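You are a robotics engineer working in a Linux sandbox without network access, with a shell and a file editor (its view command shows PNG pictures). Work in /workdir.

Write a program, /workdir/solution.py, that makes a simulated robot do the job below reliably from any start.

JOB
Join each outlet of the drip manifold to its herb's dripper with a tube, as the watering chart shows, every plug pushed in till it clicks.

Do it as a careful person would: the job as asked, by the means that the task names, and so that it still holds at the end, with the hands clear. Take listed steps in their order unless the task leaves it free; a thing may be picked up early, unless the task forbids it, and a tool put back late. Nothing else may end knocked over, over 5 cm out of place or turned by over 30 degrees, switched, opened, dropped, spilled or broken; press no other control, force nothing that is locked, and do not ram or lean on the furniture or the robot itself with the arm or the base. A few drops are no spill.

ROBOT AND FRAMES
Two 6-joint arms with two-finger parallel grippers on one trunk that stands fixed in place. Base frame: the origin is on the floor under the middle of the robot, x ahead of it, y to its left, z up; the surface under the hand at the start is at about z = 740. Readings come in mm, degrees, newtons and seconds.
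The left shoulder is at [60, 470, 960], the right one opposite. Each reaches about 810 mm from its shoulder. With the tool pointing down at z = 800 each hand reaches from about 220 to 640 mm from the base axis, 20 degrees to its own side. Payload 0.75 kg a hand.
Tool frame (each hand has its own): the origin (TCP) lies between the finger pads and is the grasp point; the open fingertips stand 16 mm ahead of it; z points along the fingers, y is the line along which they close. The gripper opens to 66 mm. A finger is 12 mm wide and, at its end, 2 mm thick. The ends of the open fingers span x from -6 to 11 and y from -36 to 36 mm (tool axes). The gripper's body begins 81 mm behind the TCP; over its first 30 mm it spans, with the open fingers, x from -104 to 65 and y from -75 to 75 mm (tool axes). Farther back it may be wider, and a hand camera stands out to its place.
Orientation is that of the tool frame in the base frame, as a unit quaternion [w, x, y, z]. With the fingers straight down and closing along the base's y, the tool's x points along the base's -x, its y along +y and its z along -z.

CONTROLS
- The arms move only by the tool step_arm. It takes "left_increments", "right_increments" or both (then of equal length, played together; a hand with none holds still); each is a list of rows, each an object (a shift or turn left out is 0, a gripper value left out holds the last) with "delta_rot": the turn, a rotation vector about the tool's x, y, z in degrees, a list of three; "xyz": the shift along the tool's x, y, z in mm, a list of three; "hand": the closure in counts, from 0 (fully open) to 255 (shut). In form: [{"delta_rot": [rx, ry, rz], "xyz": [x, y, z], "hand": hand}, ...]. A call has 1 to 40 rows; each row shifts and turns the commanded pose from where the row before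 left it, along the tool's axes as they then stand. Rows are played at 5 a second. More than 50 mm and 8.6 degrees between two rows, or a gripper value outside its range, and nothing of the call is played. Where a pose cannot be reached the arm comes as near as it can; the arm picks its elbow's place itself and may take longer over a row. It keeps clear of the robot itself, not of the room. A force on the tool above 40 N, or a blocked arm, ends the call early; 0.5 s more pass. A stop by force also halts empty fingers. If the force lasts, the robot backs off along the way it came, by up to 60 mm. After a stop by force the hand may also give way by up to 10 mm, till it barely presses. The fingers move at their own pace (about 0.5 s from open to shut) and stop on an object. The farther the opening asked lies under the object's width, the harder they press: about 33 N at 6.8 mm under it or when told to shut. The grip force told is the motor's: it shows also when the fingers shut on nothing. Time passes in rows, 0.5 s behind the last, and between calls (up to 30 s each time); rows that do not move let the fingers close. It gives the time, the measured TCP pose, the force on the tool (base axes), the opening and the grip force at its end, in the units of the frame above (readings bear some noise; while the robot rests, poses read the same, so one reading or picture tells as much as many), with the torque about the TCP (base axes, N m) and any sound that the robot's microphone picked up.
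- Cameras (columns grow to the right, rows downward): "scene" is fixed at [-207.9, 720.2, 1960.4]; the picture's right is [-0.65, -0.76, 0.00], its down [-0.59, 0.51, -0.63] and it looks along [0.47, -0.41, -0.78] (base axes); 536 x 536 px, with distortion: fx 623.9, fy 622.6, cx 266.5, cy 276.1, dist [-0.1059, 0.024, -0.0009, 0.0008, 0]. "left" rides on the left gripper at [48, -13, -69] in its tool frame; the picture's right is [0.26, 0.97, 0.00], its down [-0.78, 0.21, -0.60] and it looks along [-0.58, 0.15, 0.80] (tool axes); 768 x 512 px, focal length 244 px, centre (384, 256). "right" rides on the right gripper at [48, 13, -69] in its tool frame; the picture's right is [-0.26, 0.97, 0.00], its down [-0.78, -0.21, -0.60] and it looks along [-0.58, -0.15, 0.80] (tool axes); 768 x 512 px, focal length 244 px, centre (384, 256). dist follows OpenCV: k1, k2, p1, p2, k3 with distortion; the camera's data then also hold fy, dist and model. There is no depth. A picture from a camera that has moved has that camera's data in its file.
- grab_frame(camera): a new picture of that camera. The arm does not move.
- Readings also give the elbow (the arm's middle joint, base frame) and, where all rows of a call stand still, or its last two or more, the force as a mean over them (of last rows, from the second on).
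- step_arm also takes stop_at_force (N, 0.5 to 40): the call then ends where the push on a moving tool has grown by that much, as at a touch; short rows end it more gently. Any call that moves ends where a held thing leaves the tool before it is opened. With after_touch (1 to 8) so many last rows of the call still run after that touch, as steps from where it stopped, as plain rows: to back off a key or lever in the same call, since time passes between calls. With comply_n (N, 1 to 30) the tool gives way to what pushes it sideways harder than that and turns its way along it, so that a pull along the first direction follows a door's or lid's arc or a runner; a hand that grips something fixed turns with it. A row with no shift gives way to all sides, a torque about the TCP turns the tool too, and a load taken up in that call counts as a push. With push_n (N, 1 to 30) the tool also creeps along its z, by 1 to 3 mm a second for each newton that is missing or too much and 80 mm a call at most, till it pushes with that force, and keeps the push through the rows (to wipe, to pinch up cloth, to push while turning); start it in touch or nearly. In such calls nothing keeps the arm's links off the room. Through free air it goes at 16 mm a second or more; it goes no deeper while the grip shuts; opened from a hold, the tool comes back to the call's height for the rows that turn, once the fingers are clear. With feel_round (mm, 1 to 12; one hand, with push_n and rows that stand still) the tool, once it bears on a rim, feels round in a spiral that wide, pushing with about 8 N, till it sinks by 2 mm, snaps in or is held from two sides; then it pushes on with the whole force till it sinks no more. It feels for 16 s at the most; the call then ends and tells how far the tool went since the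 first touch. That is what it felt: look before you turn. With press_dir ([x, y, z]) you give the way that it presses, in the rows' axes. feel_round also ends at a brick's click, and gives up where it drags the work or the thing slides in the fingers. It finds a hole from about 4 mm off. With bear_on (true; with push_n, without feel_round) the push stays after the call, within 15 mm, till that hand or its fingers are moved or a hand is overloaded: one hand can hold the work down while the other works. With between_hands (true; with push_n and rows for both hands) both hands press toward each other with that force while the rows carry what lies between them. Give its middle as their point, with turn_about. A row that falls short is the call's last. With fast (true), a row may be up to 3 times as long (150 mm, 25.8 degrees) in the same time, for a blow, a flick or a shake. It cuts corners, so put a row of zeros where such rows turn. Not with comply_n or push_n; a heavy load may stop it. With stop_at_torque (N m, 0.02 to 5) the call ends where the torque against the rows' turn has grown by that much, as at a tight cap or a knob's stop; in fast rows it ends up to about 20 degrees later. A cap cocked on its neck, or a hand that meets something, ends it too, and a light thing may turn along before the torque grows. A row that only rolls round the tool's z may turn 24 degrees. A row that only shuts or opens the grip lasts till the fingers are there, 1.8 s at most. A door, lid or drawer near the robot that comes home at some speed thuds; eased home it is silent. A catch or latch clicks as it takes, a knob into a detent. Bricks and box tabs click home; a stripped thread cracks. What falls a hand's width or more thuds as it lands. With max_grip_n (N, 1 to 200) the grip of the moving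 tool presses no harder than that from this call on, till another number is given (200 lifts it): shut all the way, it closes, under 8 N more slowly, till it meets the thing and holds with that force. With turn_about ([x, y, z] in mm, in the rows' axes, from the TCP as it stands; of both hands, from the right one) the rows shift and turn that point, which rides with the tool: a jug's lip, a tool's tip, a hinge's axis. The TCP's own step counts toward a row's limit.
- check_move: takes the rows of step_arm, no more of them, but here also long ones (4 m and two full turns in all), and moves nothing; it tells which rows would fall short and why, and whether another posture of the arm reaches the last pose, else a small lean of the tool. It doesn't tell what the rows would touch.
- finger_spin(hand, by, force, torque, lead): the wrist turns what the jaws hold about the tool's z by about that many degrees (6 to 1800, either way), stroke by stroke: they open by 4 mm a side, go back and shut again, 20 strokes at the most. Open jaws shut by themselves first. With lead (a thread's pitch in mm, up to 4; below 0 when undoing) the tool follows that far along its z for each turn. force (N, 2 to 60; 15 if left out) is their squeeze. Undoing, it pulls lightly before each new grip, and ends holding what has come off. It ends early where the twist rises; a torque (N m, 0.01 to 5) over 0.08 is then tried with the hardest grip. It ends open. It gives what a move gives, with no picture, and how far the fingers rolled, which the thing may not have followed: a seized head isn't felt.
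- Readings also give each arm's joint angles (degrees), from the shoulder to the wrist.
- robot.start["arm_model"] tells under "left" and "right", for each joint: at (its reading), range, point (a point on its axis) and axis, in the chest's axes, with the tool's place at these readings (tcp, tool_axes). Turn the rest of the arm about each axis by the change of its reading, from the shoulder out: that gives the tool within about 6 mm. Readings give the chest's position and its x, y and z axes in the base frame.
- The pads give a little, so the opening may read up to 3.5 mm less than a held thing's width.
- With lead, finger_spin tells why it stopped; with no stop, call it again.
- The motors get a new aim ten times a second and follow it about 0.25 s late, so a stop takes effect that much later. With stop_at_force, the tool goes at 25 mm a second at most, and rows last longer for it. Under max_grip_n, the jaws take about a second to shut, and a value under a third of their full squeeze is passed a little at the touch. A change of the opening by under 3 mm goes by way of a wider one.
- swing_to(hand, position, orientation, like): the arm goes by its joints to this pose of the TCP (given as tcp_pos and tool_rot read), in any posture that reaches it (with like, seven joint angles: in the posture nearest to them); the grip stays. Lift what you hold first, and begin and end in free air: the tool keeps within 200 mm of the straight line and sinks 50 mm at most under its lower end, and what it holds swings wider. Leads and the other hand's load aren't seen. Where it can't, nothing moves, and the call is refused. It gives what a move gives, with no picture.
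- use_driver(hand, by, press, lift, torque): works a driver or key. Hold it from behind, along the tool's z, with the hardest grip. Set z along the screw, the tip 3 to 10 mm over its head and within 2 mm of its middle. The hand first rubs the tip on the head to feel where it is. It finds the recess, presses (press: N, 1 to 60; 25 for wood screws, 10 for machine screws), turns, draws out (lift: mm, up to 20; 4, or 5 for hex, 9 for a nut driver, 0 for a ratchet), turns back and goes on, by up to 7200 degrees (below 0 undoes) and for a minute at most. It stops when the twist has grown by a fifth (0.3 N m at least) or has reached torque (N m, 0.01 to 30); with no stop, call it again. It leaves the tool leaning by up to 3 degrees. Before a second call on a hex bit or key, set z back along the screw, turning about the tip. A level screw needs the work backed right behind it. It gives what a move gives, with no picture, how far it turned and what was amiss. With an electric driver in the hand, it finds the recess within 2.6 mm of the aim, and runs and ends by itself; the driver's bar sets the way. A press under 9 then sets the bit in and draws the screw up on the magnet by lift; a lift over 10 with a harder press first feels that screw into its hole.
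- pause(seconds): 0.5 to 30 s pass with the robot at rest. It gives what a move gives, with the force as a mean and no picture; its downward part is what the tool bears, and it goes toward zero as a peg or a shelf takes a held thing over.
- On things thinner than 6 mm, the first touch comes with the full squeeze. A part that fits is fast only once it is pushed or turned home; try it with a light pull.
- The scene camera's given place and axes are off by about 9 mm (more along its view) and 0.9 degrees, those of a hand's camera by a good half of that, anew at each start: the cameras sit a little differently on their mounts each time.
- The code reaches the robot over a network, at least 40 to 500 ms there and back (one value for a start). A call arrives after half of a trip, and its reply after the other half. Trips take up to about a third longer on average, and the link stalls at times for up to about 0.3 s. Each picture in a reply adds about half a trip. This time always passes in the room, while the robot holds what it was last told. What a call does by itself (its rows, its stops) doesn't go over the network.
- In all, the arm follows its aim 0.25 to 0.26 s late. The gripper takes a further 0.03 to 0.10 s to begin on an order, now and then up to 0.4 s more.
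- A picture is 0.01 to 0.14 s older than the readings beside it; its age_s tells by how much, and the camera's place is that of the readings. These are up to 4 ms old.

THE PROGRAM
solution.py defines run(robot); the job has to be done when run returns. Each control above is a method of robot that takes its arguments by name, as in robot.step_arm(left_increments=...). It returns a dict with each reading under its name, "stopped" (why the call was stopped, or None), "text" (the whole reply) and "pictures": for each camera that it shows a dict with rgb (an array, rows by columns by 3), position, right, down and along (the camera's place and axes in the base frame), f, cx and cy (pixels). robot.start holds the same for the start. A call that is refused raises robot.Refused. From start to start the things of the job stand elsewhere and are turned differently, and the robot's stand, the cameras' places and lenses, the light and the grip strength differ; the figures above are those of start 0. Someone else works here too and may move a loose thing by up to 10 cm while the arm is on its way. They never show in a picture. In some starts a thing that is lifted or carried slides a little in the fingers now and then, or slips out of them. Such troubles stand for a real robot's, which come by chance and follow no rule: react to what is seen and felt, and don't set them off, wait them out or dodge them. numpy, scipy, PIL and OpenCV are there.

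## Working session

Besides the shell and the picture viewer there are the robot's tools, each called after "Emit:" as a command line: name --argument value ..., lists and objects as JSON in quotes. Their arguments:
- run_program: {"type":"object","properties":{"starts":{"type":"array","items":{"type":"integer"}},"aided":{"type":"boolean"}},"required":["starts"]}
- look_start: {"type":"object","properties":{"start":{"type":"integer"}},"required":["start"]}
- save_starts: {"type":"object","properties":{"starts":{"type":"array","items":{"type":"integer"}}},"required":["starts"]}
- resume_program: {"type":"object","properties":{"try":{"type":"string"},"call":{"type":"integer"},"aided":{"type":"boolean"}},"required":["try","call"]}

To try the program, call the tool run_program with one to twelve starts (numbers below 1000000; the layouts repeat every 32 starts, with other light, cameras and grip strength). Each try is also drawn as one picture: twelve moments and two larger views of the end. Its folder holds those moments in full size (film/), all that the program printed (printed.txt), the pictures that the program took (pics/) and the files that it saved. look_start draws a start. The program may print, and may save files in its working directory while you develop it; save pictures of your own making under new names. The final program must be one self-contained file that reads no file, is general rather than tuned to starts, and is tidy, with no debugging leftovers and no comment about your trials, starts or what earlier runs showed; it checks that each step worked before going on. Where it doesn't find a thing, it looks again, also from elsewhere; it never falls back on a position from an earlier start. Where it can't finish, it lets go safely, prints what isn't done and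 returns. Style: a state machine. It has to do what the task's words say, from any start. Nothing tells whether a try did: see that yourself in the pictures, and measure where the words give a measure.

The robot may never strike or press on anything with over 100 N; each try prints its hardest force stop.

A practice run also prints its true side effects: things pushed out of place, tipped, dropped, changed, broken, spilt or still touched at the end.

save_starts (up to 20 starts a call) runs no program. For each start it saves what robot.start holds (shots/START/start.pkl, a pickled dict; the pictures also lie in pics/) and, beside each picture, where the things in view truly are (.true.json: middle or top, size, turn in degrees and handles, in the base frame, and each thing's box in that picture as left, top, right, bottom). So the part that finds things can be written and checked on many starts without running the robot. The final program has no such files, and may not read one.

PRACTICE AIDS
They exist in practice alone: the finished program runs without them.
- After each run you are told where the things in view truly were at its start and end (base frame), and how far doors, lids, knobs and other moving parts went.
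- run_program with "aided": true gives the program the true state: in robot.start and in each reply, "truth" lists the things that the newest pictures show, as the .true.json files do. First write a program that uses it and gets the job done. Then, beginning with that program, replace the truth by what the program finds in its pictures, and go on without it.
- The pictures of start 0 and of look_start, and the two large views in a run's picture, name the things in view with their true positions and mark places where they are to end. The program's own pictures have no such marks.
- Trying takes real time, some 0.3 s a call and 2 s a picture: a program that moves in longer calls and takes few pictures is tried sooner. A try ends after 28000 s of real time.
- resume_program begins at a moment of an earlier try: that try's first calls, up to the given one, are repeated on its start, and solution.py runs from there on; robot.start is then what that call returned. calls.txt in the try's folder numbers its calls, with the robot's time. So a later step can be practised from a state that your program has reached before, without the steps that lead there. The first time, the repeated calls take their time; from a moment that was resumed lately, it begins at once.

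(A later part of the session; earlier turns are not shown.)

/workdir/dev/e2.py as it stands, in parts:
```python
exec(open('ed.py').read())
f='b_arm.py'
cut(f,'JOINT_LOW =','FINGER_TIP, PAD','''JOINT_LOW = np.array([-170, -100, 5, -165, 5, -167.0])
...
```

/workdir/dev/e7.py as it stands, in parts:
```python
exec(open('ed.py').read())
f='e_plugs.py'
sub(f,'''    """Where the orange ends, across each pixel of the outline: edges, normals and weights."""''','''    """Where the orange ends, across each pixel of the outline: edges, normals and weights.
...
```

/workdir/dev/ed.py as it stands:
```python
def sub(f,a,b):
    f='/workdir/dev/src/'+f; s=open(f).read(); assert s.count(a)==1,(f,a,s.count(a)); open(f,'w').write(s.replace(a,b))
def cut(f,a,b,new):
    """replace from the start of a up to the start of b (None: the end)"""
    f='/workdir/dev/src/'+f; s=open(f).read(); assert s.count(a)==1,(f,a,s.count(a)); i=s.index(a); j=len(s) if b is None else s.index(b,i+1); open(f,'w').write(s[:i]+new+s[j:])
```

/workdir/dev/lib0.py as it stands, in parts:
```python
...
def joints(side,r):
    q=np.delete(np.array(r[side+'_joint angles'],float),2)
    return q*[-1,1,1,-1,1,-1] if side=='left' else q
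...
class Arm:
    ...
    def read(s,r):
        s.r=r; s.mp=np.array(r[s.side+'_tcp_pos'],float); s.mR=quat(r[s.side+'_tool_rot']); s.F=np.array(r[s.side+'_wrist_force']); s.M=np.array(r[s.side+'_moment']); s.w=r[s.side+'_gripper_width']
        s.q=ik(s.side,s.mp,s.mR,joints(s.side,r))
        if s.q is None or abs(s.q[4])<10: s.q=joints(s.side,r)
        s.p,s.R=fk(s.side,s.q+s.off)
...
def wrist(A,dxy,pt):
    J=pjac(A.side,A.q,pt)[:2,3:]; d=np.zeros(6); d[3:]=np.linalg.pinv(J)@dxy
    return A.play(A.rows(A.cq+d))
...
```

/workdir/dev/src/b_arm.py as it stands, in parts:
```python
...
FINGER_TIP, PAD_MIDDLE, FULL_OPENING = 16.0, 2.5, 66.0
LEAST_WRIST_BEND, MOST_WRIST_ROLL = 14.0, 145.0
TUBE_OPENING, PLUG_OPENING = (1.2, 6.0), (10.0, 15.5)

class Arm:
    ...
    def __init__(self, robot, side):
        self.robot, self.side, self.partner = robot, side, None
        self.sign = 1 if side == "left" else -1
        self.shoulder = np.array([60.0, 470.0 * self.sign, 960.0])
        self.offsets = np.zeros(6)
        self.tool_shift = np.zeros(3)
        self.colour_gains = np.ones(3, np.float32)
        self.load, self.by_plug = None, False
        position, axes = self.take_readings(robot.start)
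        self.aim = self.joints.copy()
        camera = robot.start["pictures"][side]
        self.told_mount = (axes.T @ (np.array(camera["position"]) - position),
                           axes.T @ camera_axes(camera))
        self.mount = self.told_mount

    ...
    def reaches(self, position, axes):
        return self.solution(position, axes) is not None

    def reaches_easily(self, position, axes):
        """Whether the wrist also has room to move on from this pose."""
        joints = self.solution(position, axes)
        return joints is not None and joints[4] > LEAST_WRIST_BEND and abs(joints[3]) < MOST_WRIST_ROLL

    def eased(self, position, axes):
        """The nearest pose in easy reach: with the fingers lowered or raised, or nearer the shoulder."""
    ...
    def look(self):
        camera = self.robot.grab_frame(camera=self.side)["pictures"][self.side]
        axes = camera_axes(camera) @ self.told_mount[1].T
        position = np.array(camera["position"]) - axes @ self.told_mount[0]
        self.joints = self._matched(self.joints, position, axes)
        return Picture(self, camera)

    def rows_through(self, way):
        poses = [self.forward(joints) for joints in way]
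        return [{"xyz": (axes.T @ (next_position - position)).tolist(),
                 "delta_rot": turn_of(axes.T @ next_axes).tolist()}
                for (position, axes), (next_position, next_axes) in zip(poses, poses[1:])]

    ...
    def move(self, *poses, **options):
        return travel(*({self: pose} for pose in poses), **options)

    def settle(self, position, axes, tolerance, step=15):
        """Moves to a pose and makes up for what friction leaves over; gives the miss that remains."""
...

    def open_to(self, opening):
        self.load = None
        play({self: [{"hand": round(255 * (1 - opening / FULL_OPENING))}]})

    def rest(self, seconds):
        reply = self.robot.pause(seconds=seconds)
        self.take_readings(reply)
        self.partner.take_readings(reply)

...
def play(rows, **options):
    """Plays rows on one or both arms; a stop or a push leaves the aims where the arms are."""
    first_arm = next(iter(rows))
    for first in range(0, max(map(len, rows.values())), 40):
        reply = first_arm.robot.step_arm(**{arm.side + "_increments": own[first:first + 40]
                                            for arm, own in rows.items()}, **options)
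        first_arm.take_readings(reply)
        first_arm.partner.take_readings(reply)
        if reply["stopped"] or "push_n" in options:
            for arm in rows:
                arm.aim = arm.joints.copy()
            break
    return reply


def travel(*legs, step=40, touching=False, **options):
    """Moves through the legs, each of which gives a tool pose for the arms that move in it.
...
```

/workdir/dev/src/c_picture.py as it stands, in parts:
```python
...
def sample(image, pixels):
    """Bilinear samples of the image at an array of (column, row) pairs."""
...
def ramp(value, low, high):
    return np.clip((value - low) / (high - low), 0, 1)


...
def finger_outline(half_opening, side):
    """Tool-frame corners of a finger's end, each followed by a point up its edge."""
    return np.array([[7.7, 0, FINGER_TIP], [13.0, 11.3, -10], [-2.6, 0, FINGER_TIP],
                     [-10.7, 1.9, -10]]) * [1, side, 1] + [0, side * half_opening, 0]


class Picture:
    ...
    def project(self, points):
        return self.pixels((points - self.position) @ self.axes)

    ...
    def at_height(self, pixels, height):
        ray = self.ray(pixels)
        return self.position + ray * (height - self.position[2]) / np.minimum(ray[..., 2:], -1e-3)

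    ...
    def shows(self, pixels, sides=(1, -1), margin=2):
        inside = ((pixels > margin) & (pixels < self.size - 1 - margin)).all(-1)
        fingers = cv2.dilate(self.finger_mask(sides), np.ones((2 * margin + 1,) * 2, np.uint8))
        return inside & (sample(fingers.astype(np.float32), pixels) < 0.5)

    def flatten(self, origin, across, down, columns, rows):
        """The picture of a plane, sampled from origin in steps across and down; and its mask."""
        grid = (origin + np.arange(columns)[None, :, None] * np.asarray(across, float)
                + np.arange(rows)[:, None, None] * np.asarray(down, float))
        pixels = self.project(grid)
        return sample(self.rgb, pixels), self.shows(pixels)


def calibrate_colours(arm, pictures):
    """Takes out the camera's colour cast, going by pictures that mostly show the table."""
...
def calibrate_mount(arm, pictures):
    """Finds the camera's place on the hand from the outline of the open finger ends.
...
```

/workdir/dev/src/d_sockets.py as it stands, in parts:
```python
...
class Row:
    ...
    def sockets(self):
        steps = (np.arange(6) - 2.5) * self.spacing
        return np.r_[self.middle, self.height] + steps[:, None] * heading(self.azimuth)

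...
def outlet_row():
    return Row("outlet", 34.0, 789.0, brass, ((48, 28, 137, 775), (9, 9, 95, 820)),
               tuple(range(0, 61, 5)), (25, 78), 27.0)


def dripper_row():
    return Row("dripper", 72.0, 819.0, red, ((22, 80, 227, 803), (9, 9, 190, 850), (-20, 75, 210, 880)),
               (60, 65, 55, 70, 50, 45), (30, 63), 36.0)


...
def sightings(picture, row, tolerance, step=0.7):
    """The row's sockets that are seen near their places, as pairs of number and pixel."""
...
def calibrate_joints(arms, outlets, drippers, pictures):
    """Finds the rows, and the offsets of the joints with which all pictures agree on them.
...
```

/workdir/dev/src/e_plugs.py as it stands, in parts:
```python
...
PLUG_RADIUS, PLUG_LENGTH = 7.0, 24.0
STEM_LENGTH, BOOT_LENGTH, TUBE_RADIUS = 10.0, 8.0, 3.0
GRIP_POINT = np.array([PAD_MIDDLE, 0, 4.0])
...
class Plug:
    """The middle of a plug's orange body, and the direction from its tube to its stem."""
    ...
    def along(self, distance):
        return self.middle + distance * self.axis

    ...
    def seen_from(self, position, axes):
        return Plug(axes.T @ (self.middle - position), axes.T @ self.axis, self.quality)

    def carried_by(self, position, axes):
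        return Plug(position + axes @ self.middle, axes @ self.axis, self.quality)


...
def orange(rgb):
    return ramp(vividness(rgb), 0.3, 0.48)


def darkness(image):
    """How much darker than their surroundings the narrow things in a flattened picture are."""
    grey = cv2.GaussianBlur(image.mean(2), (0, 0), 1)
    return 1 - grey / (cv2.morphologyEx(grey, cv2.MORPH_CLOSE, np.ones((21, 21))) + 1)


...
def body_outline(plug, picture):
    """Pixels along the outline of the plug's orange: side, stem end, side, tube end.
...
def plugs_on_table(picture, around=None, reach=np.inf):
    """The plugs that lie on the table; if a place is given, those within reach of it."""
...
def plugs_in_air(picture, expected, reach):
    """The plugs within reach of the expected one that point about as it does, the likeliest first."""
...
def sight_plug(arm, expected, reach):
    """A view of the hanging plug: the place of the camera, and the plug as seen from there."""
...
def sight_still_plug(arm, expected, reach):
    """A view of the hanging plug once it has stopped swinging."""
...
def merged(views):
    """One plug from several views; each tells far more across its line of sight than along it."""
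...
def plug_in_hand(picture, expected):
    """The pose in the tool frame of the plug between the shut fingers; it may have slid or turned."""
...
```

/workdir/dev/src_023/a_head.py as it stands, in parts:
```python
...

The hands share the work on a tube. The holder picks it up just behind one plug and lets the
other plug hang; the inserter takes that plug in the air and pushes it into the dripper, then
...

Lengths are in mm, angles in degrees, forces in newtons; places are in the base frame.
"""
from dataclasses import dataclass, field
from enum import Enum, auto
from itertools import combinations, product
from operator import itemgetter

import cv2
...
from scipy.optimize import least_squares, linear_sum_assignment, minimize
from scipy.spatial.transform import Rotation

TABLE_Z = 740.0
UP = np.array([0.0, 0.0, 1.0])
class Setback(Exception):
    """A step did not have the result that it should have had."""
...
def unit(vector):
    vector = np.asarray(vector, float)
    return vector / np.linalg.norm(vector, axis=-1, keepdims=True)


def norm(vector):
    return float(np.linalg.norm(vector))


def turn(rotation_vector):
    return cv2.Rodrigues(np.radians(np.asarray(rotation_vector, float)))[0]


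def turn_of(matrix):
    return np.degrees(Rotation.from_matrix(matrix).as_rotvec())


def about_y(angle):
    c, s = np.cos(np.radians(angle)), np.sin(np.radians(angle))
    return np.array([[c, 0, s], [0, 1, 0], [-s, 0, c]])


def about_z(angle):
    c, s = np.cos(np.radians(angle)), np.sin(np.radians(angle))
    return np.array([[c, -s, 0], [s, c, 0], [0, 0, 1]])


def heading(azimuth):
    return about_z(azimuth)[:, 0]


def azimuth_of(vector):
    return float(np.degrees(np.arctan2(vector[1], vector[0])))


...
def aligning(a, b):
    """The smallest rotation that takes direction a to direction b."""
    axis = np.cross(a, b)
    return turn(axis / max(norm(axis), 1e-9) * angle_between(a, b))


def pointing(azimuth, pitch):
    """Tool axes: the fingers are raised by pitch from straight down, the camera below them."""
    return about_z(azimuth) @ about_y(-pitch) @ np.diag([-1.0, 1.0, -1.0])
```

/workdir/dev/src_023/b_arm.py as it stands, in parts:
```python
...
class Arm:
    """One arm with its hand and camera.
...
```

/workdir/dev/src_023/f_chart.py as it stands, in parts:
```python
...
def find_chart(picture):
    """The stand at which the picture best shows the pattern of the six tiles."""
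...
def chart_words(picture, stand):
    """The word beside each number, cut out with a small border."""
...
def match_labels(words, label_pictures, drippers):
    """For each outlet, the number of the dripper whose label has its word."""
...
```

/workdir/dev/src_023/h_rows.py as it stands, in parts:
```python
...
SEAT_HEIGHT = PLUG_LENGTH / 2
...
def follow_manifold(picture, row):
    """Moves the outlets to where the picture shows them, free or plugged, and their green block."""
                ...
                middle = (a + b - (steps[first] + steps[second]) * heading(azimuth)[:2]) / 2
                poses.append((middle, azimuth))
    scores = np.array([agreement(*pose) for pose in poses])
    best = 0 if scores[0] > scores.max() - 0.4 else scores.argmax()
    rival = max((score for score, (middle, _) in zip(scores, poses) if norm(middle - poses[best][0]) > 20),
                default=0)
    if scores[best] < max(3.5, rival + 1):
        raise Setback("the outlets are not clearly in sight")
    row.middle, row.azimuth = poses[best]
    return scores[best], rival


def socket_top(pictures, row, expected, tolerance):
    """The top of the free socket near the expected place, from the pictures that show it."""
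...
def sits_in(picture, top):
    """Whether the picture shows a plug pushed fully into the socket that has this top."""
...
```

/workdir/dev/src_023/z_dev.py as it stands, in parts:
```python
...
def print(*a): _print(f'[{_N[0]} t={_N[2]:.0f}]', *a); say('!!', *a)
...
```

```bash
cd /workdir/dev; cat > src/g_tubes.py <<'EOF'
# ------------------------------------------------------------------------- room for the hands

HAND_BOXES = (((-35, -75, -135), (35, 75, -70)), ((-111, -38, -135), (-35, 38, -81)),
              ((35, -37, -108), (74, 37, -54)), ((-40, -40, -240), (40, 40, -135)))
HAND_BODY = np.vstack([list(product(*(np.linspace(low, high, (high - low) // 25 + 2) for low, high in zip(*box))))
                       for box in HAND_BOXES])
FINGER_THICKNESSES = ((16, 2), (0, 7), (-20, 20), (-30, 30), (-40, 38), (-60, 45))
LEAST_HAND_GAP = 18.0


def hand_points(pose, opening):
    """Points all over the hand at this pose: fingers, body, bracket, camera and wrist."""
    fingers = [[PAD_MIDDLE + edge * (5 + 0.25 * (FINGER_TIP - z)), side * (opening / 2 + thickness), z]
               for z, thickness in FINGER_THICKNESSES for edge in (-1, 0, 1) for side in (-1, 1)]
    return pose[0] + np.vstack([fingers, HAND_BODY]) @ pose[1].T


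def has_room(arm, pose, opening, partner_pose=None):
    """Whether the hand gets to this pose with ease and stays clear of the other hand there."""
    other = hand_points(partner_pose or arm.partner.pose, arm.partner.opening)
    return arm.reaches_easily(*pose) and cdist(hand_points(pose, opening), other).min() > LEAST_HAND_GAP


class Obstacles:
    """The boxes on the table that a hand has to keep clear of."""

    def __init__(self, rows, chart_stand):
        self.boxes = []
        for row in rows:
            axes = about_z(row.azimuth + 90)
            for ahead, behind, half_length, top in row.bulk:
                self.boxes.append((np.r_[row.middle, 0], axes, [-ahead, -half_length, TABLE_Z],
                                   [behind, half_length, top]))
        self.boxes.append((np.r_[chart_stand[:2], TABLE_Z], about_z(chart_stand[2]) @ about_y(CHART_LEAN),
                           [0, -405, 0], [120, 20, 310]))

    def clearance(self, points):
        gaps = []
        for origin, axes, low, high in self.boxes:
            own = (points - origin) @ axes
            gaps.append(np.linalg.norm(own - np.clip(own, low, high), axis=1).min())
        return min(gaps)


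# ---------------------------------------------------------------------------- picking up tubes

TRACE_STEP, TRACE_START, TRACE_END = 4.0, 20.0, 132.0
TAILS = np.arange(-TRACE_STEP, TRACE_END + 1, TRACE_STEP)
PLUG_TAIL, BEST_TAIL, LONGEST_GOOD_TAIL = 4.0, 56.0, 74.0


@dataclass
class Pick:
    """A way to grip a lying plug or its tube; tail is how far behind the plug's middle."""
    plug: Plug
    point: np.ndarray
    axes: np.ndarray
    opening: float
    tail: float
    cost: float

    @property
    def by_plug(self):
        return self.tail == PLUG_TAIL

    def pose(self, gap):
        """The tool pose at which the fingertips are this far short of the table."""
        tips = np.array([finger_outline(self.opening / 2, side)[::2] for side in (1, -1)]) @ self.axes[2]
        position = self.point - PAD_MIDDLE * self.axes[:, 0]
        height = position[2] + tips.min() - TABLE_Z
        return position - (height / self.axes[2, 2] + gap) * self.axes[:, 2], self.axes

    def load(self, pose):
        """The plug in the tool frame once the fingers have shut at this pose."""
        if not self.by_plug:
            return hanging_by_tube(self.tail)
        return self.plug.seen_from(*pose).between_pads()


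def hanging_by_tube(tail):
    """The plug in the tool frame when its tube is held, which sets itself square to the fingers."""
    return Plug(GRIP_POINT + [tail, 0, 0], np.array([1.0, 0, 0]))


def darkest_path(ridge, start):
    """The gently bending path, setting out to the right, that keeps best to the ridge."""
    paths = (start + np.c_[np.zeros(7), np.arange(-3, 4)])[:, None]
    courses, scores = np.zeros(7), -0.02 * np.arange(-3, 4) ** 2
    bends = np.radians(np.arange(-12, 13, 3))
    for _ in range(int((TRACE_END - TRACE_START) / TRACE_STEP)):
        courses = (courses[:, None] + bends).ravel()
        paths = np.repeat(paths, len(bends), 0)
        ends = paths[:, -1] + TRACE_STEP * np.c_[np.cos(courses), np.sin(courses)]
        scores = (scores[:, None] - 5 * bends ** 2).ravel() + sample(ridge, ends)
        order = np.argsort(-scores)
        cells = np.round(np.c_[ends, 15 * courses])[order]
        kept = order[np.sort(np.unique(cells, axis=0, return_index=True)[1])[:120]]
        paths, courses, scores = np.concatenate([paths, ends[:, None]], 1)[kept], courses[kept], scores[kept]
    return paths[0]


def trace_tube(picture, plug):
    """Follows a tube over the table: for each of TAILS its place, direction and the room beside it."""
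    frame = np.array([-plug.axis, np.cross(UP, -plug.axis)])
    centre = np.array([40, 130])
    origin = plug.middle - (PLUG_RADIUS - TUBE_RADIUS) * UP - centre @ frame
    image, shown = picture.flatten(origin, *frame, int(TRACE_END) + 65, 2 * centre[1])
    dark = darkness(image)
    ridge = np.where(shown, cv2.GaussianBlur(ramp(dark, 0.15, 0.75), (0, 0), 1.3), 0.2).astype(np.float32)
    stuff = (np.maximum(ramp(dark, 0.35, 0.55), orange(image)) * shown).astype(np.float32)
    outline = np.vstack([body_outline(Plug(plug.along(shift), plug.axis), picture) for shift in (0, -BOOT_LENGTH)])
    own = cv2.convexHull(np.round((picture.at_height(outline, origin[2]) - origin) @ frame.T).astype(np.int32))
    cv2.polylines(cv2.fillConvexPoly(stuff, own, 0), [own], True, 0, 6)

    on_plug = TAILS < TRACE_START
    path = np.vstack([centre + TAILS[on_plug, None] * [1, 0], darkest_path(ridge, centre + [TRACE_START, 0])])
    tangents = unit(np.gradient(cv2.blur(path, (1, 5), borderType=cv2.BORDER_REPLICATE), axis=0))
    offsets = np.arange(6.0, 24.0)
    beside = path[:, None, None] + (np.array([offsets, -offsets])[..., None]
                                    * (tangents[:, ::-1] * [1, -1])[:, None, None])
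    crowded = (sample(stuff, beside) > 0.5).any(1)
    room = np.where(crowded.any(1), offsets[crowded.argmax(1)], offsets[-1])
    room[(sample(ridge, path) < 0.4) & (TAILS > TRACE_START + 8)] = 0
    points = origin + path @ frame
    points[on_plug, 2] = plug.middle[2]
    return points, tangents @ frame, room


def ways_to_pick(picture, plug):
    """All ways to grip this plug or its tube for which the fingers have room on the table."""
    points, tangents, room = trace_tube(picture, plug)
    beside, nearby = (cv2.erode(room[:, None], np.ones((length, 1)))[:, 0] for length in (5, 13))
    picks = []
    for point, tangent, tail, free, unmixed in zip(points, tangents, TAILS, beside, nearby):
        if tail == PLUG_TAIL and free >= 14:
            cost, pitches, rolls = max(20 - free, 0) / 3, (-25, -28, -20, -15, 0, 15, 30), (0, -12, 12)
            opening = np.clip(free + 8, 22, 30)
        elif 44 <= tail <= TRACE_END - 10 and free >= 8:
            cost = abs(tail - BEST_TAIL) / 25 + max(17 - free, 0) / 6 + max(17 - unmixed, 0) / 6
            pitches, rolls, opening = (0, 12, -15, 24, 36), (0, -10, 10, -20, 20), np.clip(free + 4, 13, 24)
        else:
            continue
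        for pitch, roll in product(pitches, rolls):
            axes = about_z(azimuth_of(tangent)) @ turn([roll, 0, 0]) @ pointing(0, pitch)
            picks.append(Pick(plug, point, axes, opening, tail,
                              cost + abs(pitch - pitches[0]) / 25 + abs(roll) / 8 + 4 * (1 - plug.quality)))
    return picks


def can_pick(arm, pick, obstacles):
    return (arm.reaches_easily(*pick.pose(0)) and arm.reaches(*pick.pose(90))
            and min(obstacles.clearance(hand_points(pick.pose(gap), opening))
                    for gap, opening in ((0, pick.opening), (90, FULL_OPENING))) > 6)


def shut_on(arm, pick):
    """Sets the fingers down astride the plug or tube and shuts them; an arched tube is felt for higher up."""
    arm.open_to(pick.opening)
    arm.settle(*pick.pose(15), tolerance=1.5)
    narrowed = 2 * (PLUG_RADIUS if pick.by_plug else TUBE_RADIUS) + 4
    for opening in (narrowed, 0) if abs(pick.axes[2, 1]) > 0.1 else (0,):
        arm.move(replace(pick, opening=arm.opening).pose(-2.5), step=4, touching=True, stop_at_force=20)
        arm.relax()
        arm.open_to(opening)
    for gap in (14, 28):
        if arm.opening < TUBE_OPENING[0] and not pick.by_plug:
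            arm.open_to(pick.opening)
            arm.move(pick.pose(gap), step=10)
            arm.open_to(0)
    arm.load, arm.by_plug = pick.load(arm.pose), pick.by_plug


EOF
python - <<'EOF'
exec(open('/workdir/dev/ed.py').read())
sub('a_head.py',"from dataclasses import dataclass, field","from dataclasses import dataclass, field, replace")
sub('a_head.py',"from operator import itemgetter\n","")
sub('a_head.py',"from scipy.spatial.transform","from scipy.spatial.distance import cdist\nfrom scipy.spatial.transform")
cut('a_head.py',"The hands share the work","Lengths are in",'''The hands share the work on a tube. One picks it up at one end and lets the other plug hang,
where the second hand takes it. That plug goes into the dripper while the other end is held
up; then the left hand pushes the other plug into the outlet.

''')
sub('e_plugs.py','''    def carried_by(self''','''    def between_pads(self):
        """Of a plug in the tool frame: as it sits once the fingers have shut on it."""
        return Plug(self.middle * [1, 0, 1], unit(self.axis * [1, 0, 1]))

    def carried_by(self''')
sub('b_arm.py','''    def open_to(self, opening):''','''    def relax(self):
        """Stops pressing on what the hand touches."""
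        play({self: self.rows_through([self.aim, self.joints])})
        self.aim = self.joints.copy()

    def open_to(self, opening):''')
sub('b_arm.py','''        self.load, self.by_plug = None, False
''','''        self.load, self.by_plug, self.clicked = None, False, False
''')
sub('b_arm.py','''        if reply["stopped"] or "push_n" in options:''','''        first_arm.clicked |= "snap" in str(reply.get("heard"))
        if reply["stopped"] or "push_n" in options:''')
sub('b_arm.py',"(1.2, 6.0), (10.0, 15.5)","(1.2, 6.0), (10.0, 14.5)")
EOF
grep -n "def relax" -A5 src/b_arm.py
```

```text
173:    def relax(self):
174-        """Stops pressing on what the hand touches."""
175-        play({self: self.rows_through([self.aim, self.joints])})
176-        self.aim = self.joints.copy()
177-
178-    def open_to(self, opening):
```

```bash
cd /workdir/dev; cat > src/k_poses.py <<'EOF'
# ------------------------------------------------------------------------------------- poses

# A view is the place of the hand, and the azimuth and pitch of its fingers.
TABLE_VIEWS = {"left": [((380, 420, 1000), -15, 2), ((490, 420, 1000), -15, 10)],
               "right": [((380, -250, 1000), 15, 2), ((490, -250, 1000), 15, 10)]}
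MIDDLE_VIEWS = {"left": [((335, 130, 1020), -20, -2), ((430, 190, 1030), -35, 10)],
                "right": [((335, -20, 1020), 20, -2), ((430, -50, 1030), 35, 10)]}
ROW_VIEWS = {"left": [((470, 250, 930), -65, 35), ((410, 120, 980), -15, 16), ((440, 110, 960), -15, 40)],
             "right": [((470, -120, 930), 65, 35), ((390, 20, 950), 35, 28), ((430, 50, 960), 25, 50)]}
LABEL_VIEWS = {"left": ((370, 130, 890), -15, 55), "right": ((370, 10, 890), 15, 55)}
CHART_VIEW = ((380, 0, 960), 8, 72)
VIEW_SHIFTS = ((0, 0, 0), (-30, 35, 20), (25, -35, 25), (-45, -20, 45))


def variant(choices, attempt):
    return choices[attempt % len(choices)]


def view_pose(view, shift=(0, 0, 0)):
    place, azimuth, pitch = view
    return np.add(place, shift, dtype=float), pointing(azimuth, pitch)


def inward_pose(arm, place, azimuth, pitch):
    """The hand at this place, turned by azimuth toward the other hand's side."""
    return arm.eased(np.array(place, float), pointing(-arm.sign * azimuth, pitch))


def shifted(pose, shift):
    return pose[0] + shift, pose[1]


def upright(grip, middle, azimuth, pitch=None):
    """The tool pose that has the held plug at this place: upright, unless a pitch is given."""
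    axes = pointing(azimuth, grip.pitch if pitch is None else pitch)
    return middle - axes @ grip.middle, axes


def first_with_room(arm, poses, partner_pose=None):
    for pose in poses:
        if has_room(arm, pose, arm.opening, partner_pose):
            return pose
    raise Setback(f"the {arm.side} hand has no room for the next step")


def escort_pose(arm, partner_pose):
    """A pose that keeps the held end high, and the tube slack, while the other hand has this one."""
    azimuth = azimuth_of(partner_pose[0] - arm.shoulder)
    spans = (((120, 170), (160, 150), (200, 120), (240, 100)) if arm.by_plug else
             ((80, 230), (120, 220), (160, 205), (195, 185), (230, 160), (260, 120)))
    return first_with_room(arm, ((partner_pose[0] + rise * UP - back * heading(azimuth), pointing(azimuth, pitch))
                                 for back, rise in spans
                                 for pitch in ((25, 35, 45, 15) if arm.by_plug else (45, 55, 65, 35, 25))),
                           partner_pose)


def park(arm):
    """Takes the empty hand back, up and out to its own side."""
    home = inward_pose(arm, (340, 50 + 300 * arm.sign, 1030), 15, 15)
    if norm(arm.position - home[0]) > 30:
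        back = shifted(arm.pose, -70 * arm.axes[:, 2])
        raised = shifted(back, max(950 - back[0][2], 0) * UP)
        arm.move(*(arm.eased(*pose) for pose in (back, raised) if pose[0][2] < 1100), home)


# ---------------------------------------------------------------------- taking over in the air

GRIP_PITCHES, TUBE_PITCH, TAKING_OPENING = (57, 50, 65, 44, 72), 78, 44.0
FAR_AZIMUTHS, NEAR_PLUG_AZIMUTHS, NEAR_TUBE_AZIMUTHS = (25, 10, 40, -5, 55, 70), (85, 75, 65, 95), (45, 35, 25, 10)


def plug_grip(pitch):
    """A plug in the tool frame, held well, that stands upright at this pitch."""
    axis = about_y(pitch) @ UP
    return Plug(GRIP_POINT + 4.5 * axis, axis)


def tube_grip():
    """A plug in the tool frame when the fingers are about to shut on its tube."""
    axis = about_y(TUBE_PITCH) @ UP
    return Plug(GRIP_POINT + [0, 0, 3] + BEST_TAIL * axis, axis)


def pose_facing(arm, middle, azimuths, gap):
    """A pose from which the camera sees a hanging plug, with the fingers this far short of it."""
    return first_with_room(arm, (upright(plug_grip(pitch), middle - gap * heading(azimuth), azimuth)
                                 for pitch in (57, 45, 33) for azimuth in azimuths))


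def taking_pose(plug, gap, grip, azimuth, share):
    """The pose this far short of gripping a hanging plug, which follows a share of its sideways lean."""
    side, tail = heading(azimuth + 90), (grip.middle - GRIP_POINT) @ grip.axis
    tilt = aligning(-UP, plug.axis - (1 - share) * (plug.axis @ side) * side)
    axes = tilt @ pointing(azimuth, grip.pitch)
    return plug.along(-tail) - gap * tilt @ heading(azimuth) - axes @ grip.along(-tail), axes


def way_to_take(arm, plug, grips, azimuths):
    """The grip, azimuth and share with which the hand best gets at the hanging plug."""
    shares = 0.7, 1, 0.3
    for ranks in sorted(np.ndindex(len(grips), len(azimuths), len(shares)), key=lambda r: 2 * r[0] + r[1] + r[2] / 2):
        way = [choices[rank] for choices, rank in zip((grips, azimuths, shares), ranks)]
        if all(has_room(arm, taking_pose(plug, gap, *way), TAKING_OPENING) for gap in (-5, 30)):
            return way
    raise Setback(f"the {arm.side} hand does not get at the hanging plug")


def take_plug(arm, side_view, grips, azimuths):
    """Closes in on a hanging plug, watching it all the way, and grips it."""
    plug = side_view[1]
    for gap in (25, 0, 0, 0, 0):
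        grip, azimuth, share = way_to_take(arm, plug, grips, azimuths)
        grips, azimuths = sorted(grips, key=lambda other: other is not grip), azimuth + np.array([0, 10, -10])
        arm.move(taking_pose(plug, gap, grip, azimuth, share), step=15)
        plug = merged([side_view, sight_plug(arm, plug, 30)])
        own = plug.seen_from(*arm.pose)
        if gap:
            arm.open_to(TAKING_OPENING)
        elif norm((own.middle - grip.middle) * [1, 0.5, 1]) < 3 and abs(own.pitch - grip.pitch) < 6:
            break
    else:
        raise Setback("the plug does not come between the fingers")
    arm.open_to(0)
    arm.load, arm.by_plug = own.between_pads(), True
    if not arm.holds:
        raise Setback("the fingers have not shut on the plug")
    arm.load = plug_in_hand(arm.look(), arm.load)


def take_tube(arm, plug, azimuths):
    """Grips the tube a little above this plug; where the fingers miss it, they feel farther and nearer."""
    way = way_to_take(arm, plug, [tube_grip()], azimuths)
    arm.move(arm.eased(*taking_pose(plug, 60, *way)), step=25)
    for gap in (0, -10, 10):
        arm.open_to(TAKING_OPENING)
        arm.move(taking_pose(plug, gap, *way), step=15)
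        arm.open_to(0)
        arm.load, arm.by_plug = hanging_by_tube(BEST_TAIL), False
        if arm.holds:
            return
    raise Setback("the fingers have not shut on the tube")


# ---------------------------------------------------------------------------------- plugging in

STEM_TIP, IN_THE_HOLE = PLUG_LENGTH / 2 + STEM_LENGTH, 2.5


def approach(arm, grip, row, number):
    """The azimuth at which the hand best pushes a plug, gripped like this, home; or None."""
    seat = row.sockets()[number] + SEAT_HEIGHT * UP
    lowest_finger_point = (finger_outline(0, 1)[0] - grip.middle) @ grip.axis
    if row.pitches[0] < grip.pitch < row.pitches[1] and lowest_finger_point < SEAT_HEIGHT - 0.5:
        for slant in row.slants:
            azimuth = row.azimuth + 90 - arm.sign * slant
            if all(arm.reaches_easily(*upright(grip, seat + shift, azimuth))
                   for shift in (10 * heading(azimuth), 25 * UP)):
                return azimuth
    return None


def pose_over(arm, top, azimuth, height, pitch=None):
    """The pose that has the stem's tip this high over a socket's top."""
    return upright(arm.load, top + (STEM_TIP + height) * UP, azimuth, pitch)


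def set_stem_on(arm, top, azimuth):
    """Lowers the stem onto this place, correcting the aim on the way; tells if it went into a hole."""
    def tip():
        return arm.load.carried_by(*arm.pose).along(STEM_TIP) - top

    for tolerance in (1.8, 2.5, 3.5):
        for height in (12, 7, 3):
            arm.move(pose_over(arm, top, azimuth, height), step=6)
        if norm(tip()[:2]) < tolerance:
            arm.move(pose_over(arm, top, azimuth, -4), step=3, touching=True)
            return tip()[2] < -IN_THE_HOLE
    raise Setback("the plug does not come to rest over its socket")


def push_home(arm, top, azimuth):
    """Gets the stem into the socket's hole and pushes till the plug clicks.

    The soft arm also pushes outward when told to push down, so it is told to push a little inward.
    """
    def push(direction, **options):
        if not arm.clicked:
            play({arm: [{}] * 8}, press_dir=(arm.axes.T @ unit(direction)).tolist(), **options)

    arm.clicked = False
    if not any(set_stem_on(arm, top + ahead * heading(azimuth), azimuth) for ahead in (0, -2.5, 2.5)):
        push(-UP, push_n=15, feel_round=6)
    for force in (16, 24):
        push(0.4 * unit((arm.shoulder - top) * [1, 1, 0]) - UP, push_n=force)
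    if not arm.clicked:
        arm.load.quality = 0
        arm.move(pose_over(arm, top, azimuth, 25), step=10)
        raise Setback("the plug has not clicked")


EOF
cat > src/m_job.py <<'EOF'
# --------------------------------------------------------------------------------------- job

MOST_SETBACKS, MOST_REPEATS, MOST_CHECKS = 20, 3, 3
DRIPPER_ORDER = (3, 4, 5, 2, 1, 0)
SOCKET_LOOKS = ((0, 0, 0), (-60, 0, 25), (10, 25, 20), (10, -25, 20))
PLUG_LOOKS = ((0, 0, 35), (0, 45, 65), (0, -45, 85), (-30, 0, -15))
HANGINGS = ((75, 0), (60, -20), (90, 15), (45, -35))


class State(Enum):
    SURVEY = auto()
    CHOOSE = auto()
    FETCH = auto()
    PRESENT = auto()
    TAKE = auto()
    SWAP = auto()
    CARRY = auto()
    INSERT = auto()
    RECOVER = auto()
    LET_GO = auto()
    CHECK = auto()
    DONE = auto()


class Job:
    """The state machine. Each state's method does its step, checks it and gives the next state.

    links gives the dripper of each outlet, and outlet is the one that is being worked on.
    setbacks counts what has gone wrong with it, repeats what has since the last step ahead.
    """

    def __init__(self, robot):
        self.robot = robot
        self.arms = self.left, self.right = Arm(robot, "left"), Arm(robot, "right")
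        self.left.partner, self.right.partner = self.right, self.left
        self.rows = self.outlets, self.drippers = outlet_row(), dripper_row()
        self.links, self.chart_stand = {}, None
        self.outlet, self.hanging = None, None
        self.setbacks = self.repeats = self.checks = 0
        self.abandoned, self.failed_picks = set(), []

    def run(self, state=State.SURVEY):
        while state is not State.DONE:
            state = self.advance(state)
        self.report()

    def advance(self, state):
        try:
            return getattr(self, state.name.lower())()
        except (Setback, self.robot.Refused) as setback:
            print(f"{state.name}: {setback}")
            self.setbacks += 1
            self.repeats += 1
            if self.setbacks > MOST_SETBACKS + 3:
                return State.DONE
            return State.LET_GO if self.setbacks >= MOST_SETBACKS else State.RECOVER

    def report(self):
        if not self.links:
            print("Not done: the chart and the sockets were not made out, so no tube is plugged in.")
        for outlet, dripper in sorted(self.links.items()):
            if outlet not in self.outlets.taken or dripper not in self.drippers.taken:
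                print(f"Not done: outlet {outlet + 1} is not joined to its dripper.")

    # ---- where the work on the present tube stands

    @property
    def open_ends(self):
        """Hand, row and number for each of the tube's sockets that is still to be plugged, in order."""
        dripper = self.links[self.outlet]
        ends = (self.right if dripper >= 3 else self.left, self.drippers, dripper), (self.left, self.outlets, self.outlet)
        return [(arm, row, number) for arm, row, number in ends if number not in row.taken]

    @property
    def half_done(self):
        return len(self.open_ends) == 1

    @property
    def inserter(self):
        return self.open_ends[0][0]

    @property
    def loaded(self):
        return [arm for arm in self.arms if arm.holds]

    def socket_for(self, arm):
        """The next socket that this hand plugs; None if it only has to hold the tube."""
        return next(((row, number) for owner, row, number in self.open_ends if owner is arm), None)

    def suits(self, arm, load, by_plug):
        """Whether the hand can do its share with this hold."""
        if self.socket_for(arm) is None:
            return not by_plug and load.middle[0] - PAD_MIDDLE < LONGEST_GOOD_TAIL
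        return by_plug and approach(arm, load, *self.socket_for(arm)) is not None

    def is_ready(self, arm):
        return arm.holds and self.suits(arm, arm.load, arm.by_plug)

    def inserting_azimuth(self):
        arm, row, number = self.open_ends[0]
        if not self.is_ready(arm):
            raise Setback(f"the plug does not get to its {row.name} as it sits in the {arm.side} hand")
        return approach(arm, arm.load, row, number)

    def next_step(self):
        """The step that follows from what is plugged in and what the hands hold."""
        if not self.links:
            return State.SURVEY
        if self.outlet is None or not self.open_ends:
            return State.CHOOSE
        if not self.loaded:
            return State.FETCH
        if self.half_done:
            return State.CARRY if self.is_ready(self.inserter) else State.PRESENT
        if len(self.loaded) == 1:
            return State.PRESENT
        return State.CARRY if all(map(self.is_ready, self.arms)) else State.SWAP

    def require_hold(self, *arms):
        for arm in arms:
            if not arm.holds:
                raise Setback(f"the {'plug' if arm.by_plug else 'tube'} has slipped from the {arm.side} hand")

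    # ---- the states, each with its helpers

    def survey(self):
        """Calibrates the hands on the sockets, and reads the chart and the labels."""
        shift = variant(VIEW_SHIFTS, self.setbacks)
        pictures, labels = {arm: [] for arm in self.arms}, []
        for arm in self.arms:
            arm.offsets, arm.tool_shift = np.zeros(6), np.zeros(3)
        play({arm: [{"hand": 0}] for arm in self.arms})
        for index in range(2):
            travel({arm: view_pose(TABLE_VIEWS[arm.side][index], shift) for arm in self.arms})
            for arm in self.arms:
                pictures[arm].append(arm.look())
        for arm in (self.right, self.left):
            calibrate_colours(arm, pictures[arm])
            for view in ROW_VIEWS[arm.side]:
                arm.move(arm.eased(*view_pose(view, shift)))
                pictures[arm].append(arm.look())
            arm.move(arm.eased(*view_pose(LABEL_VIEWS[arm.side], shift)))
            labels.append(arm.look())
            if arm is self.right:
                arm.move(arm.eased(*view_pose(CHART_VIEW, shift)))
                chart = arm.look()
            park(arm)
            calibrate_mount(arm, pictures[arm] + labels[-1:])
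        calibrate_joints(self.arms, *self.rows, pictures[self.right] + pictures[self.left])
        for picture in labels + [chart]:
            picture.place()
        self.chart_stand = find_chart(chart)
        self.links = match_labels(chart_words(chart, self.chart_stand), labels, self.drippers)
        return State.CHOOSE

    def choose(self):
        """Picks the next link. Each hand works outward from the middle, so no tube is in its way."""
        outlet_of = {dripper: outlet for outlet, dripper in self.links.items()}
        for dripper in DRIPPER_ORDER:
            self.outlet = outlet_of[dripper]
            if self.open_ends and self.outlet not in self.abandoned:
                self.setbacks = self.repeats = 0
                return self.next_step()
        self.outlet = None
        return State.CHECK if self.checks < MOST_CHECKS else State.DONE

    def drawback(self, arm, pick):
        """What speaks against a pick beyond its own cost: extra steps, failures there, the wrong tube."""
        suited = self.suits(arm, pick.load(pick.pose(0)), pick.by_plug)
        failures = sum(norm(pick.point - point) < 20 for point in self.failed_picks)
        if not self.half_done:
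            return 2 * (not suited) + 2.5 * failures + max(pick.point[0] - 400, 0) / 400
        away = norm(pick.plug.middle[:2] - self.drippers.sockets()[self.links[self.outlet], :2])
        if away > 330 or pick.by_plug != (arm is self.inserter):
            return np.inf
        return 3 * (not suited) + 2.5 * failures + abs(pick.plug.middle[1] - self.outlets.middle[1]) / 25

    def best_pick(self, picture, earlier=None, reach=np.inf):
        """The best way to grip a loose tube in the picture, or None; it keeps close to an earlier one."""
        obstacles = Obstacles(self.rows, self.chart_stand)
        seated = [picture.project(row.sockets()[n] + SEAT_HEIGHT * UP) for row in self.rows for n in row.taken]
        picks = [pick for plug in plugs_on_table(picture, earlier and earlier.plug.middle, reach)
                 if obstacles.clearance(plug.middle[None]) > 3
                 and all(norm(picture.project(plug.middle) - pixel) > 12 for pixel in seated)
                 for pick in ways_to_pick(picture, plug)]
        for pick in picks:
            pick.cost += self.drawback(picture.arm, pick)
            if earlier:
                pick.cost += norm(pick.point - earlier.point) / 20 + norm(turn_of(pick.axes.T @ earlier.axes)) / 20
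        return next((pick for pick in sorted(picks, key=lambda pick: pick.cost)
                     if pick.cost < np.inf and can_pick(picture.arm, pick, obstacles)), None)

    def search(self):
        """The hand that has found a loose tube, and its way to grip it. It grows less choosy with each look."""
        helper = self.inserter.partner
        places = [(helper, TABLE_VIEWS), (helper, MIDDLE_VIEWS), (self.inserter, TABLE_VIEWS), (self.inserter, MIDDLE_VIEWS)]
        if self.half_done:
            places = [(self.inserter, MIDDLE_VIEWS), (helper, MIDDLE_VIEWS)]
        found = []
        for looks, (arm, view) in enumerate((arm, view) for arm, views in places for view in views[arm.side]):
            park(arm.partner)
            arm.open_to(FULL_OPENING)
            arm.move(arm.eased(*view_pose(view, variant(VIEW_SHIFTS, self.repeats))))
            pick = self.best_pick(arm.look())
            found = sorted(found + [(arm, pick)] * bool(pick), key=lambda entry: entry[1].cost)
            if found and found[0][1].cost < 1 + 3 * min(looks, 1) + looks:
                break
        if not found:
            raise Setback("no tube is found that can be gripped")
        return found[0]

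    def fetch(self):
        """A hand grips a tube, by a plug or a little behind it, and lifts it."""
        arm, pick = self.search()
        park(arm.partner)
        for gap, reach in ((90, 60), (30, 12)):
            if gap > 50 or pick.tail < LONGEST_GOOD_TAIL:
                arm.move(pick.viewing_pose(gap))
                picture = arm.look()
                closer = self.best_pick(picture, pick, reach)
                if closer is None and is_gone(picture, pick.plug):
                    raise Setback("the tube is not where it was")
                pick = closer or pick
        self.failed_picks.append(pick.point)
        shut_on(arm, pick)
        if not arm.holds:
            raise Setback("the fingers have not shut on one tube")
        lift = [pick.pose(40), arm.eased(*shifted(pick.pose(0), [-20, 0, 150 if self.half_done else 200]))]
        if not self.half_done:
            lift.append(inward_pose(arm, (330, pick.point[1], 1170), 25, 10 if pick.by_plug else 30))
        arm.move(*lift, step=30)
        self.require_hold(arm)
        self.failed_picks.pop()
        self.repeats = 0
        if pick.by_plug:
            arm.load = plug_in_hand(arm.look(), arm.load)
        return self.next_step()

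    def near_azimuths(self, arm):
        return -arm.sign * np.array(NEAR_PLUG_AZIMUTHS if arm is self.inserter else NEAR_TUBE_AZIMUTHS)

    def present(self):
        """The hand that has the tube holds the next plug where the other hand can take over.

        That is the plug at the far end, or the near one once the far one is plugged in.
        """
        giver = self.loaded[0]
        if self.half_done:
            outlet, dripper = self.outlets.sockets()[self.outlet], self.drippers.sockets()[self.links[self.outlet]]
            place = np.array([outlet[0] - 75, min(0.65 * dripper[1] + 0.35 * outlet[1], 190), 905])
            pitch = min(giver.load.pitch, TUBE_PITCH) - variant((0, 12, -8, 20), self.repeats)
            pose = first_with_room(giver, (upright(giver.load, place + [0, giver.sign * aside, 0], azimuth, pitch)
                                           for aside in (0, 30, 60) for azimuth in self.near_azimuths(giver)))
            giver.move(giver.eased(*shifted(pose, 90 * UP)), pose, step=25)
            self.hanging = Plug(giver.load.carried_by(*pose).middle, -UP)
        else:
            azimuth, change = variant(HANGINGS, self.repeats)
            height, pitch = (1170, 15) if giver.by_plug else (1195, np.interp(giver.load.middle[0], (70, 110), (45, 25)))
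            pose = inward_pose(giver, (330, 40 * giver.sign, height), azimuth, pitch + change)
            giver.move(pose, step=30)
            self.hanging = Plug(pose[0] + 60 * heading(-giver.sign * azimuth) - 210 * UP, -UP)
        self.require_hold(giver)
        return State.TAKE

    def hanging_plugs(self, arm, azimuths):
        """The plugs that the free hand sees hanging about where the presented one should be."""
        giver = arm.partner
        top = np.inf if self.half_done else giver.position[2] - max(100, 0.8 * giver.load.middle[0] + 30)
        for shift in PLUG_LOOKS:
            arm.move(pose_facing(arm, self.hanging.middle + about_z(azimuths[0]) @ shift, azimuths, 110))
            self.require_hold(giver)
            plugs = [plug for plug in plugs_in_air(arm.look(), self.hanging, 70 if self.half_done else 140)
                     if 860 < plug.middle[2] < top]
            if plugs:
                return plugs
        raise Setback("no hanging plug is found")

    def take(self):
        """The free hand grips the presented plug, which it has seen from two sides, or the tube above it."""
        giver = self.loaded[0]
        arm = giver.partner
        azimuths = self.near_azimuths(arm) if self.half_done else -arm.sign * np.array(FAR_AZIMUTHS)
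        if self.half_done and giver.by_plug:
            take_tube(arm, giver.load.carried_by(*giver.pose), azimuths)
        else:
            sides = azimuths[0] + arm.sign * np.array([40, 30] if self.half_done else [40, 30, -40])
            arm.open_to(FULL_OPENING)
            plug = self.hanging_plugs(arm, sides)[0]
            arm.move(pose_facing(arm, plug.middle, sides, 60), step=25)
            side_view = sight_still_plug(arm, Plug(plug.middle, unit(2 * plug.axis - UP)), 80)
            if self.socket_for(arm):
                grips = [grip for grip in map(plug_grip, GRIP_PITCHES) if self.suits(arm, grip, True)]
                take_plug(arm, side_view, grips, azimuths)
            else:
                arm.move(pose_facing(arm, side_view[1].middle, azimuths, 40), step=25)
                take_tube(arm, merged([side_view, sight_plug(arm, side_view[1], 30)]), azimuths)
        self.repeats = 0
        return self.next_step()

    def way_to_socket(self):
        """Places from the front of the table to near the next socket, round the tubes that are plugged in."""
        arm, row, number = self.open_ends[0]
        top, front = row.sockets()[number], self.outlets.middle[0] - 75
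        if row is self.outlets:
            return [np.array([front, top[1], 905]), top + 90 * UP - 30 * heading(row.azimuth + 90)]
        near = top + 75 * UP - 45 * heading(row.azimuth + 90 - arm.sign * row.slants[0])
        taken = [each.sockets()[n][1] for each in self.rows for n in each.taken]
        aside = arm.sign * max(arm.sign * y + 60 for y in taken + [top[1] - 20 * arm.sign])
        return [np.array([front, aside, 950]), np.array([near[0], aside, 925]), near]

    def lead_through(self, places, azimuth, pitch):
        """The inserter takes its plug through these places; a hand that holds the other end comes along."""
        arm, escort, legs = self.inserter, self.inserter.partner, []
        for place in places:
            pose = arm.eased(*upright(arm.load, place, azimuth, pitch))
            legs.append({arm: pose, escort: escort_pose(escort, pose)} if escort.holds else {arm: pose})
        if escort.holds and escort.position[2] < arm.position[2]:
            legs.insert(0, {escort: escort.eased(*shifted(escort.pose, [0, 90 * escort.sign, 30]))})
        travel(*legs, step=25)

    def swap(self):
        """A hand whose hold does not suit lets go, so that its end hangs from the other hand."""
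        if self.inserter.position[0] > self.outlets.middle[0]:
            self.lead_through(self.way_to_socket()[::-1], azimuth_of(self.inserter.axes[:, 2]), 45)
        other, keeper = sorted(self.arms, key=lambda arm: (self.is_ready(arm), arm is not self.inserter))
        travel(*({arm: inward_pose(arm, (x, y * arm.sign, z), 45, 35) for arm, (x, y, z) in zip((keeper, other), places)}
                 for places in (((330, 90, 1050), (305, 110, 1130)), ((305, 40, 1170), (330, 110, 1030)))), step=25)
        self.require_hold(keeper)
        other.open_to(TAKING_OPENING)
        park(other)
        return State.PRESENT

    def carry(self):
        """The plug is brought to where the camera has a good view of its socket."""
        arm, row, _ = self.open_ends[0]
        azimuth, way = self.inserting_azimuth(), self.way_to_socket()
        if self.half_done:
            arm.partner.open_to(max(arm.partner.opening, 36))
            park(arm.partner)
        if norm((arm.position - way[-1])[:2]) < 80 and arm.position[2] < way[-1][2] + 50:
            way = way[-1:]
        way[-1] = way[-1] + about_z(azimuth) @ variant(SOCKET_LOOKS, self.repeats)
        carriers = self.loaded
        self.lead_through(way, azimuth, 38 if row is self.outlets else min(arm.load.pitch, 55))
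        self.require_hold(*carriers)
        return State.INSERT

    def insert(self):
        """The hand pushes its plug into the socket till it clicks, and lets go."""
        arm, row, number = self.open_ends[0]
        pictures, top = [arm.look()], row.sockets()[number]
        arm.load = plug_in_hand(pictures[0], arm.load)
        if row is self.outlets:
            follow_manifold(pictures[0], row)
            if norm(row.sockets()[number] - top) > 25:
                raise Setback("the manifold has been moved")
        top, azimuth = row.sockets()[number], self.inserting_azimuth()
        arm.move(arm.eased(*pose_over(arm, top - 10 * heading(azimuth), azimuth, 28, min(arm.load.pitch, 55))), step=15)
        pictures.append(arm.look())
        self.require_hold(arm)
        arm.load = plug_in_hand(pictures[-1], arm.load)
        azimuth = self.inserting_azimuth()
        push_home(arm, socket_top(pictures, row, top, 10), azimuth)
        row.taken.add(number)
        self.repeats = 0
        arm.open_to(row.finger_room)
        clear = shifted(arm.pose, 12 * UP - 40 * heading(azimuth))
        arm.move(arm.eased(*clear), step=10)
        arm.move(arm.eased(*shifted(clear, 40 * UP - 60 * heading(azimuth))))
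        return self.next_step()

    def recover(self):
        """Hands without a hold get out of the way. A step that keeps failing is begun with a new grip."""
        self.left.rest(1)
        for arm in self.arms:
            if not arm.holds:
                arm.open_to(max(arm.opening, 27))
                park(arm)
        state = self.next_step()
        if self.repeats <= MOST_REPEATS:
            return state
        self.repeats = 0
        if state is State.CARRY:
            return State.PRESENT if self.half_done else State.SWAP
        return State.LET_GO

    def lay_down(self, arm):
        """Lays a free tube out on the hand's own side, or the end of a plugged one before the manifold."""
        if self.half_done:
            x, y = self.outlets.middle[0] - 100, self.outlets.middle[1] + 40 * arm.sign
            way = [((x, y, 940), 60, 20), ((x, y, 815), 80, 0)]
        else:
            y = self.drippers.middle[1] + 320 * arm.sign
            way = [((330, y, 1150), 25, 30), ((520, y, 980), 15, 25), ((335, y, 805), 15, 0)]
        arm.move(*(inward_pose(arm, *stop) for stop in way), step=25)

    def let_go(self):
        """Lays down what the hands hold, to begin this tube anew or to leave it undone."""
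        try:
            if len(self.loaded) == 2 and not self.half_done:
                self.swap()
            for arm in self.loaded[:1]:
                self.lay_down(arm)
        finally:
            for arm in self.arms:
                arm.open_to(max(arm.opening, 36))
        for arm in self.arms:
            park(arm)
        if self.setbacks >= MOST_SETBACKS:
            if self.outlet is None:
                return State.DONE
            self.abandoned.add(self.outlet)
            self.outlet = None
        return self.next_step()

    def check(self):
        """Looks whether a socket has come free again, and leaves the hands clear."""
        self.checks += 1
        x, y = self.outlets.middle
        pictures = []
        for arm in self.arms:
            park(arm.partner)
            arm.open_to(FULL_OPENING)
            arm.move(inward_pose(arm, (x - 115, y + 70 * arm.sign, 950), 20, 30))
            pictures.append(arm.look())
        park(self.right)
        freed = [(row, number) for row in self.rows for picture in pictures
                 for number, _ in sightings(picture, row, 5)
                 if number in row.taken and not any(sits_in(each, row.sockets()[number]) for each in pictures)]
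        for row, number in freed:
            row.taken.discard(number)
        return State.CHOOSE if freed else State.DONE


def run(robot):
    Job(robot).run()
EOF
python - <<'EOF'
exec(open('/workdir/dev/ed.py').read())
sub('g_tubes.py','''    def load(self, pose):''','''    def viewing_pose(self, gap):
        """A pose on the way down from which the camera sees the plug as well."""
        position, axes = self.pose(gap)
        return position + max(self.tail - BEST_TAIL, 0) * self.plug.axis, axes

    def load(self, pose):''')
cut('g_tubes.py','def can_pick','def shut_on','''def can_pick(arm, pick, obstacles):
    down, above = pick.pose(0), pick.viewing_pose(90)
    return (arm.reaches_easily(*down) and arm.reaches(*above)
            and obstacles.clearance(np.vstack([hand_points(down, pick.opening), hand_points(above, FULL_OPENING)])) > 6)


def is_gone(picture, plug):
    """Whether the place of a plug is in plain view and shows no orange."""
    pixels = picture.project(plug.middle + np.array(list(product((-8, 0, 8), (-8, 0, 8), (0,)))))
    return picture.shows(pixels).all() and orange(sample(picture.rgb, pixels)).max() < 0.5


''')
sub('h_rows.py','''    row.middle, row.azimuth = poses[best]
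    return scores[best], rival
''','''    row.middle, row.azimuth = poses[best]
''')
EOF
```

```text
(no output)
```

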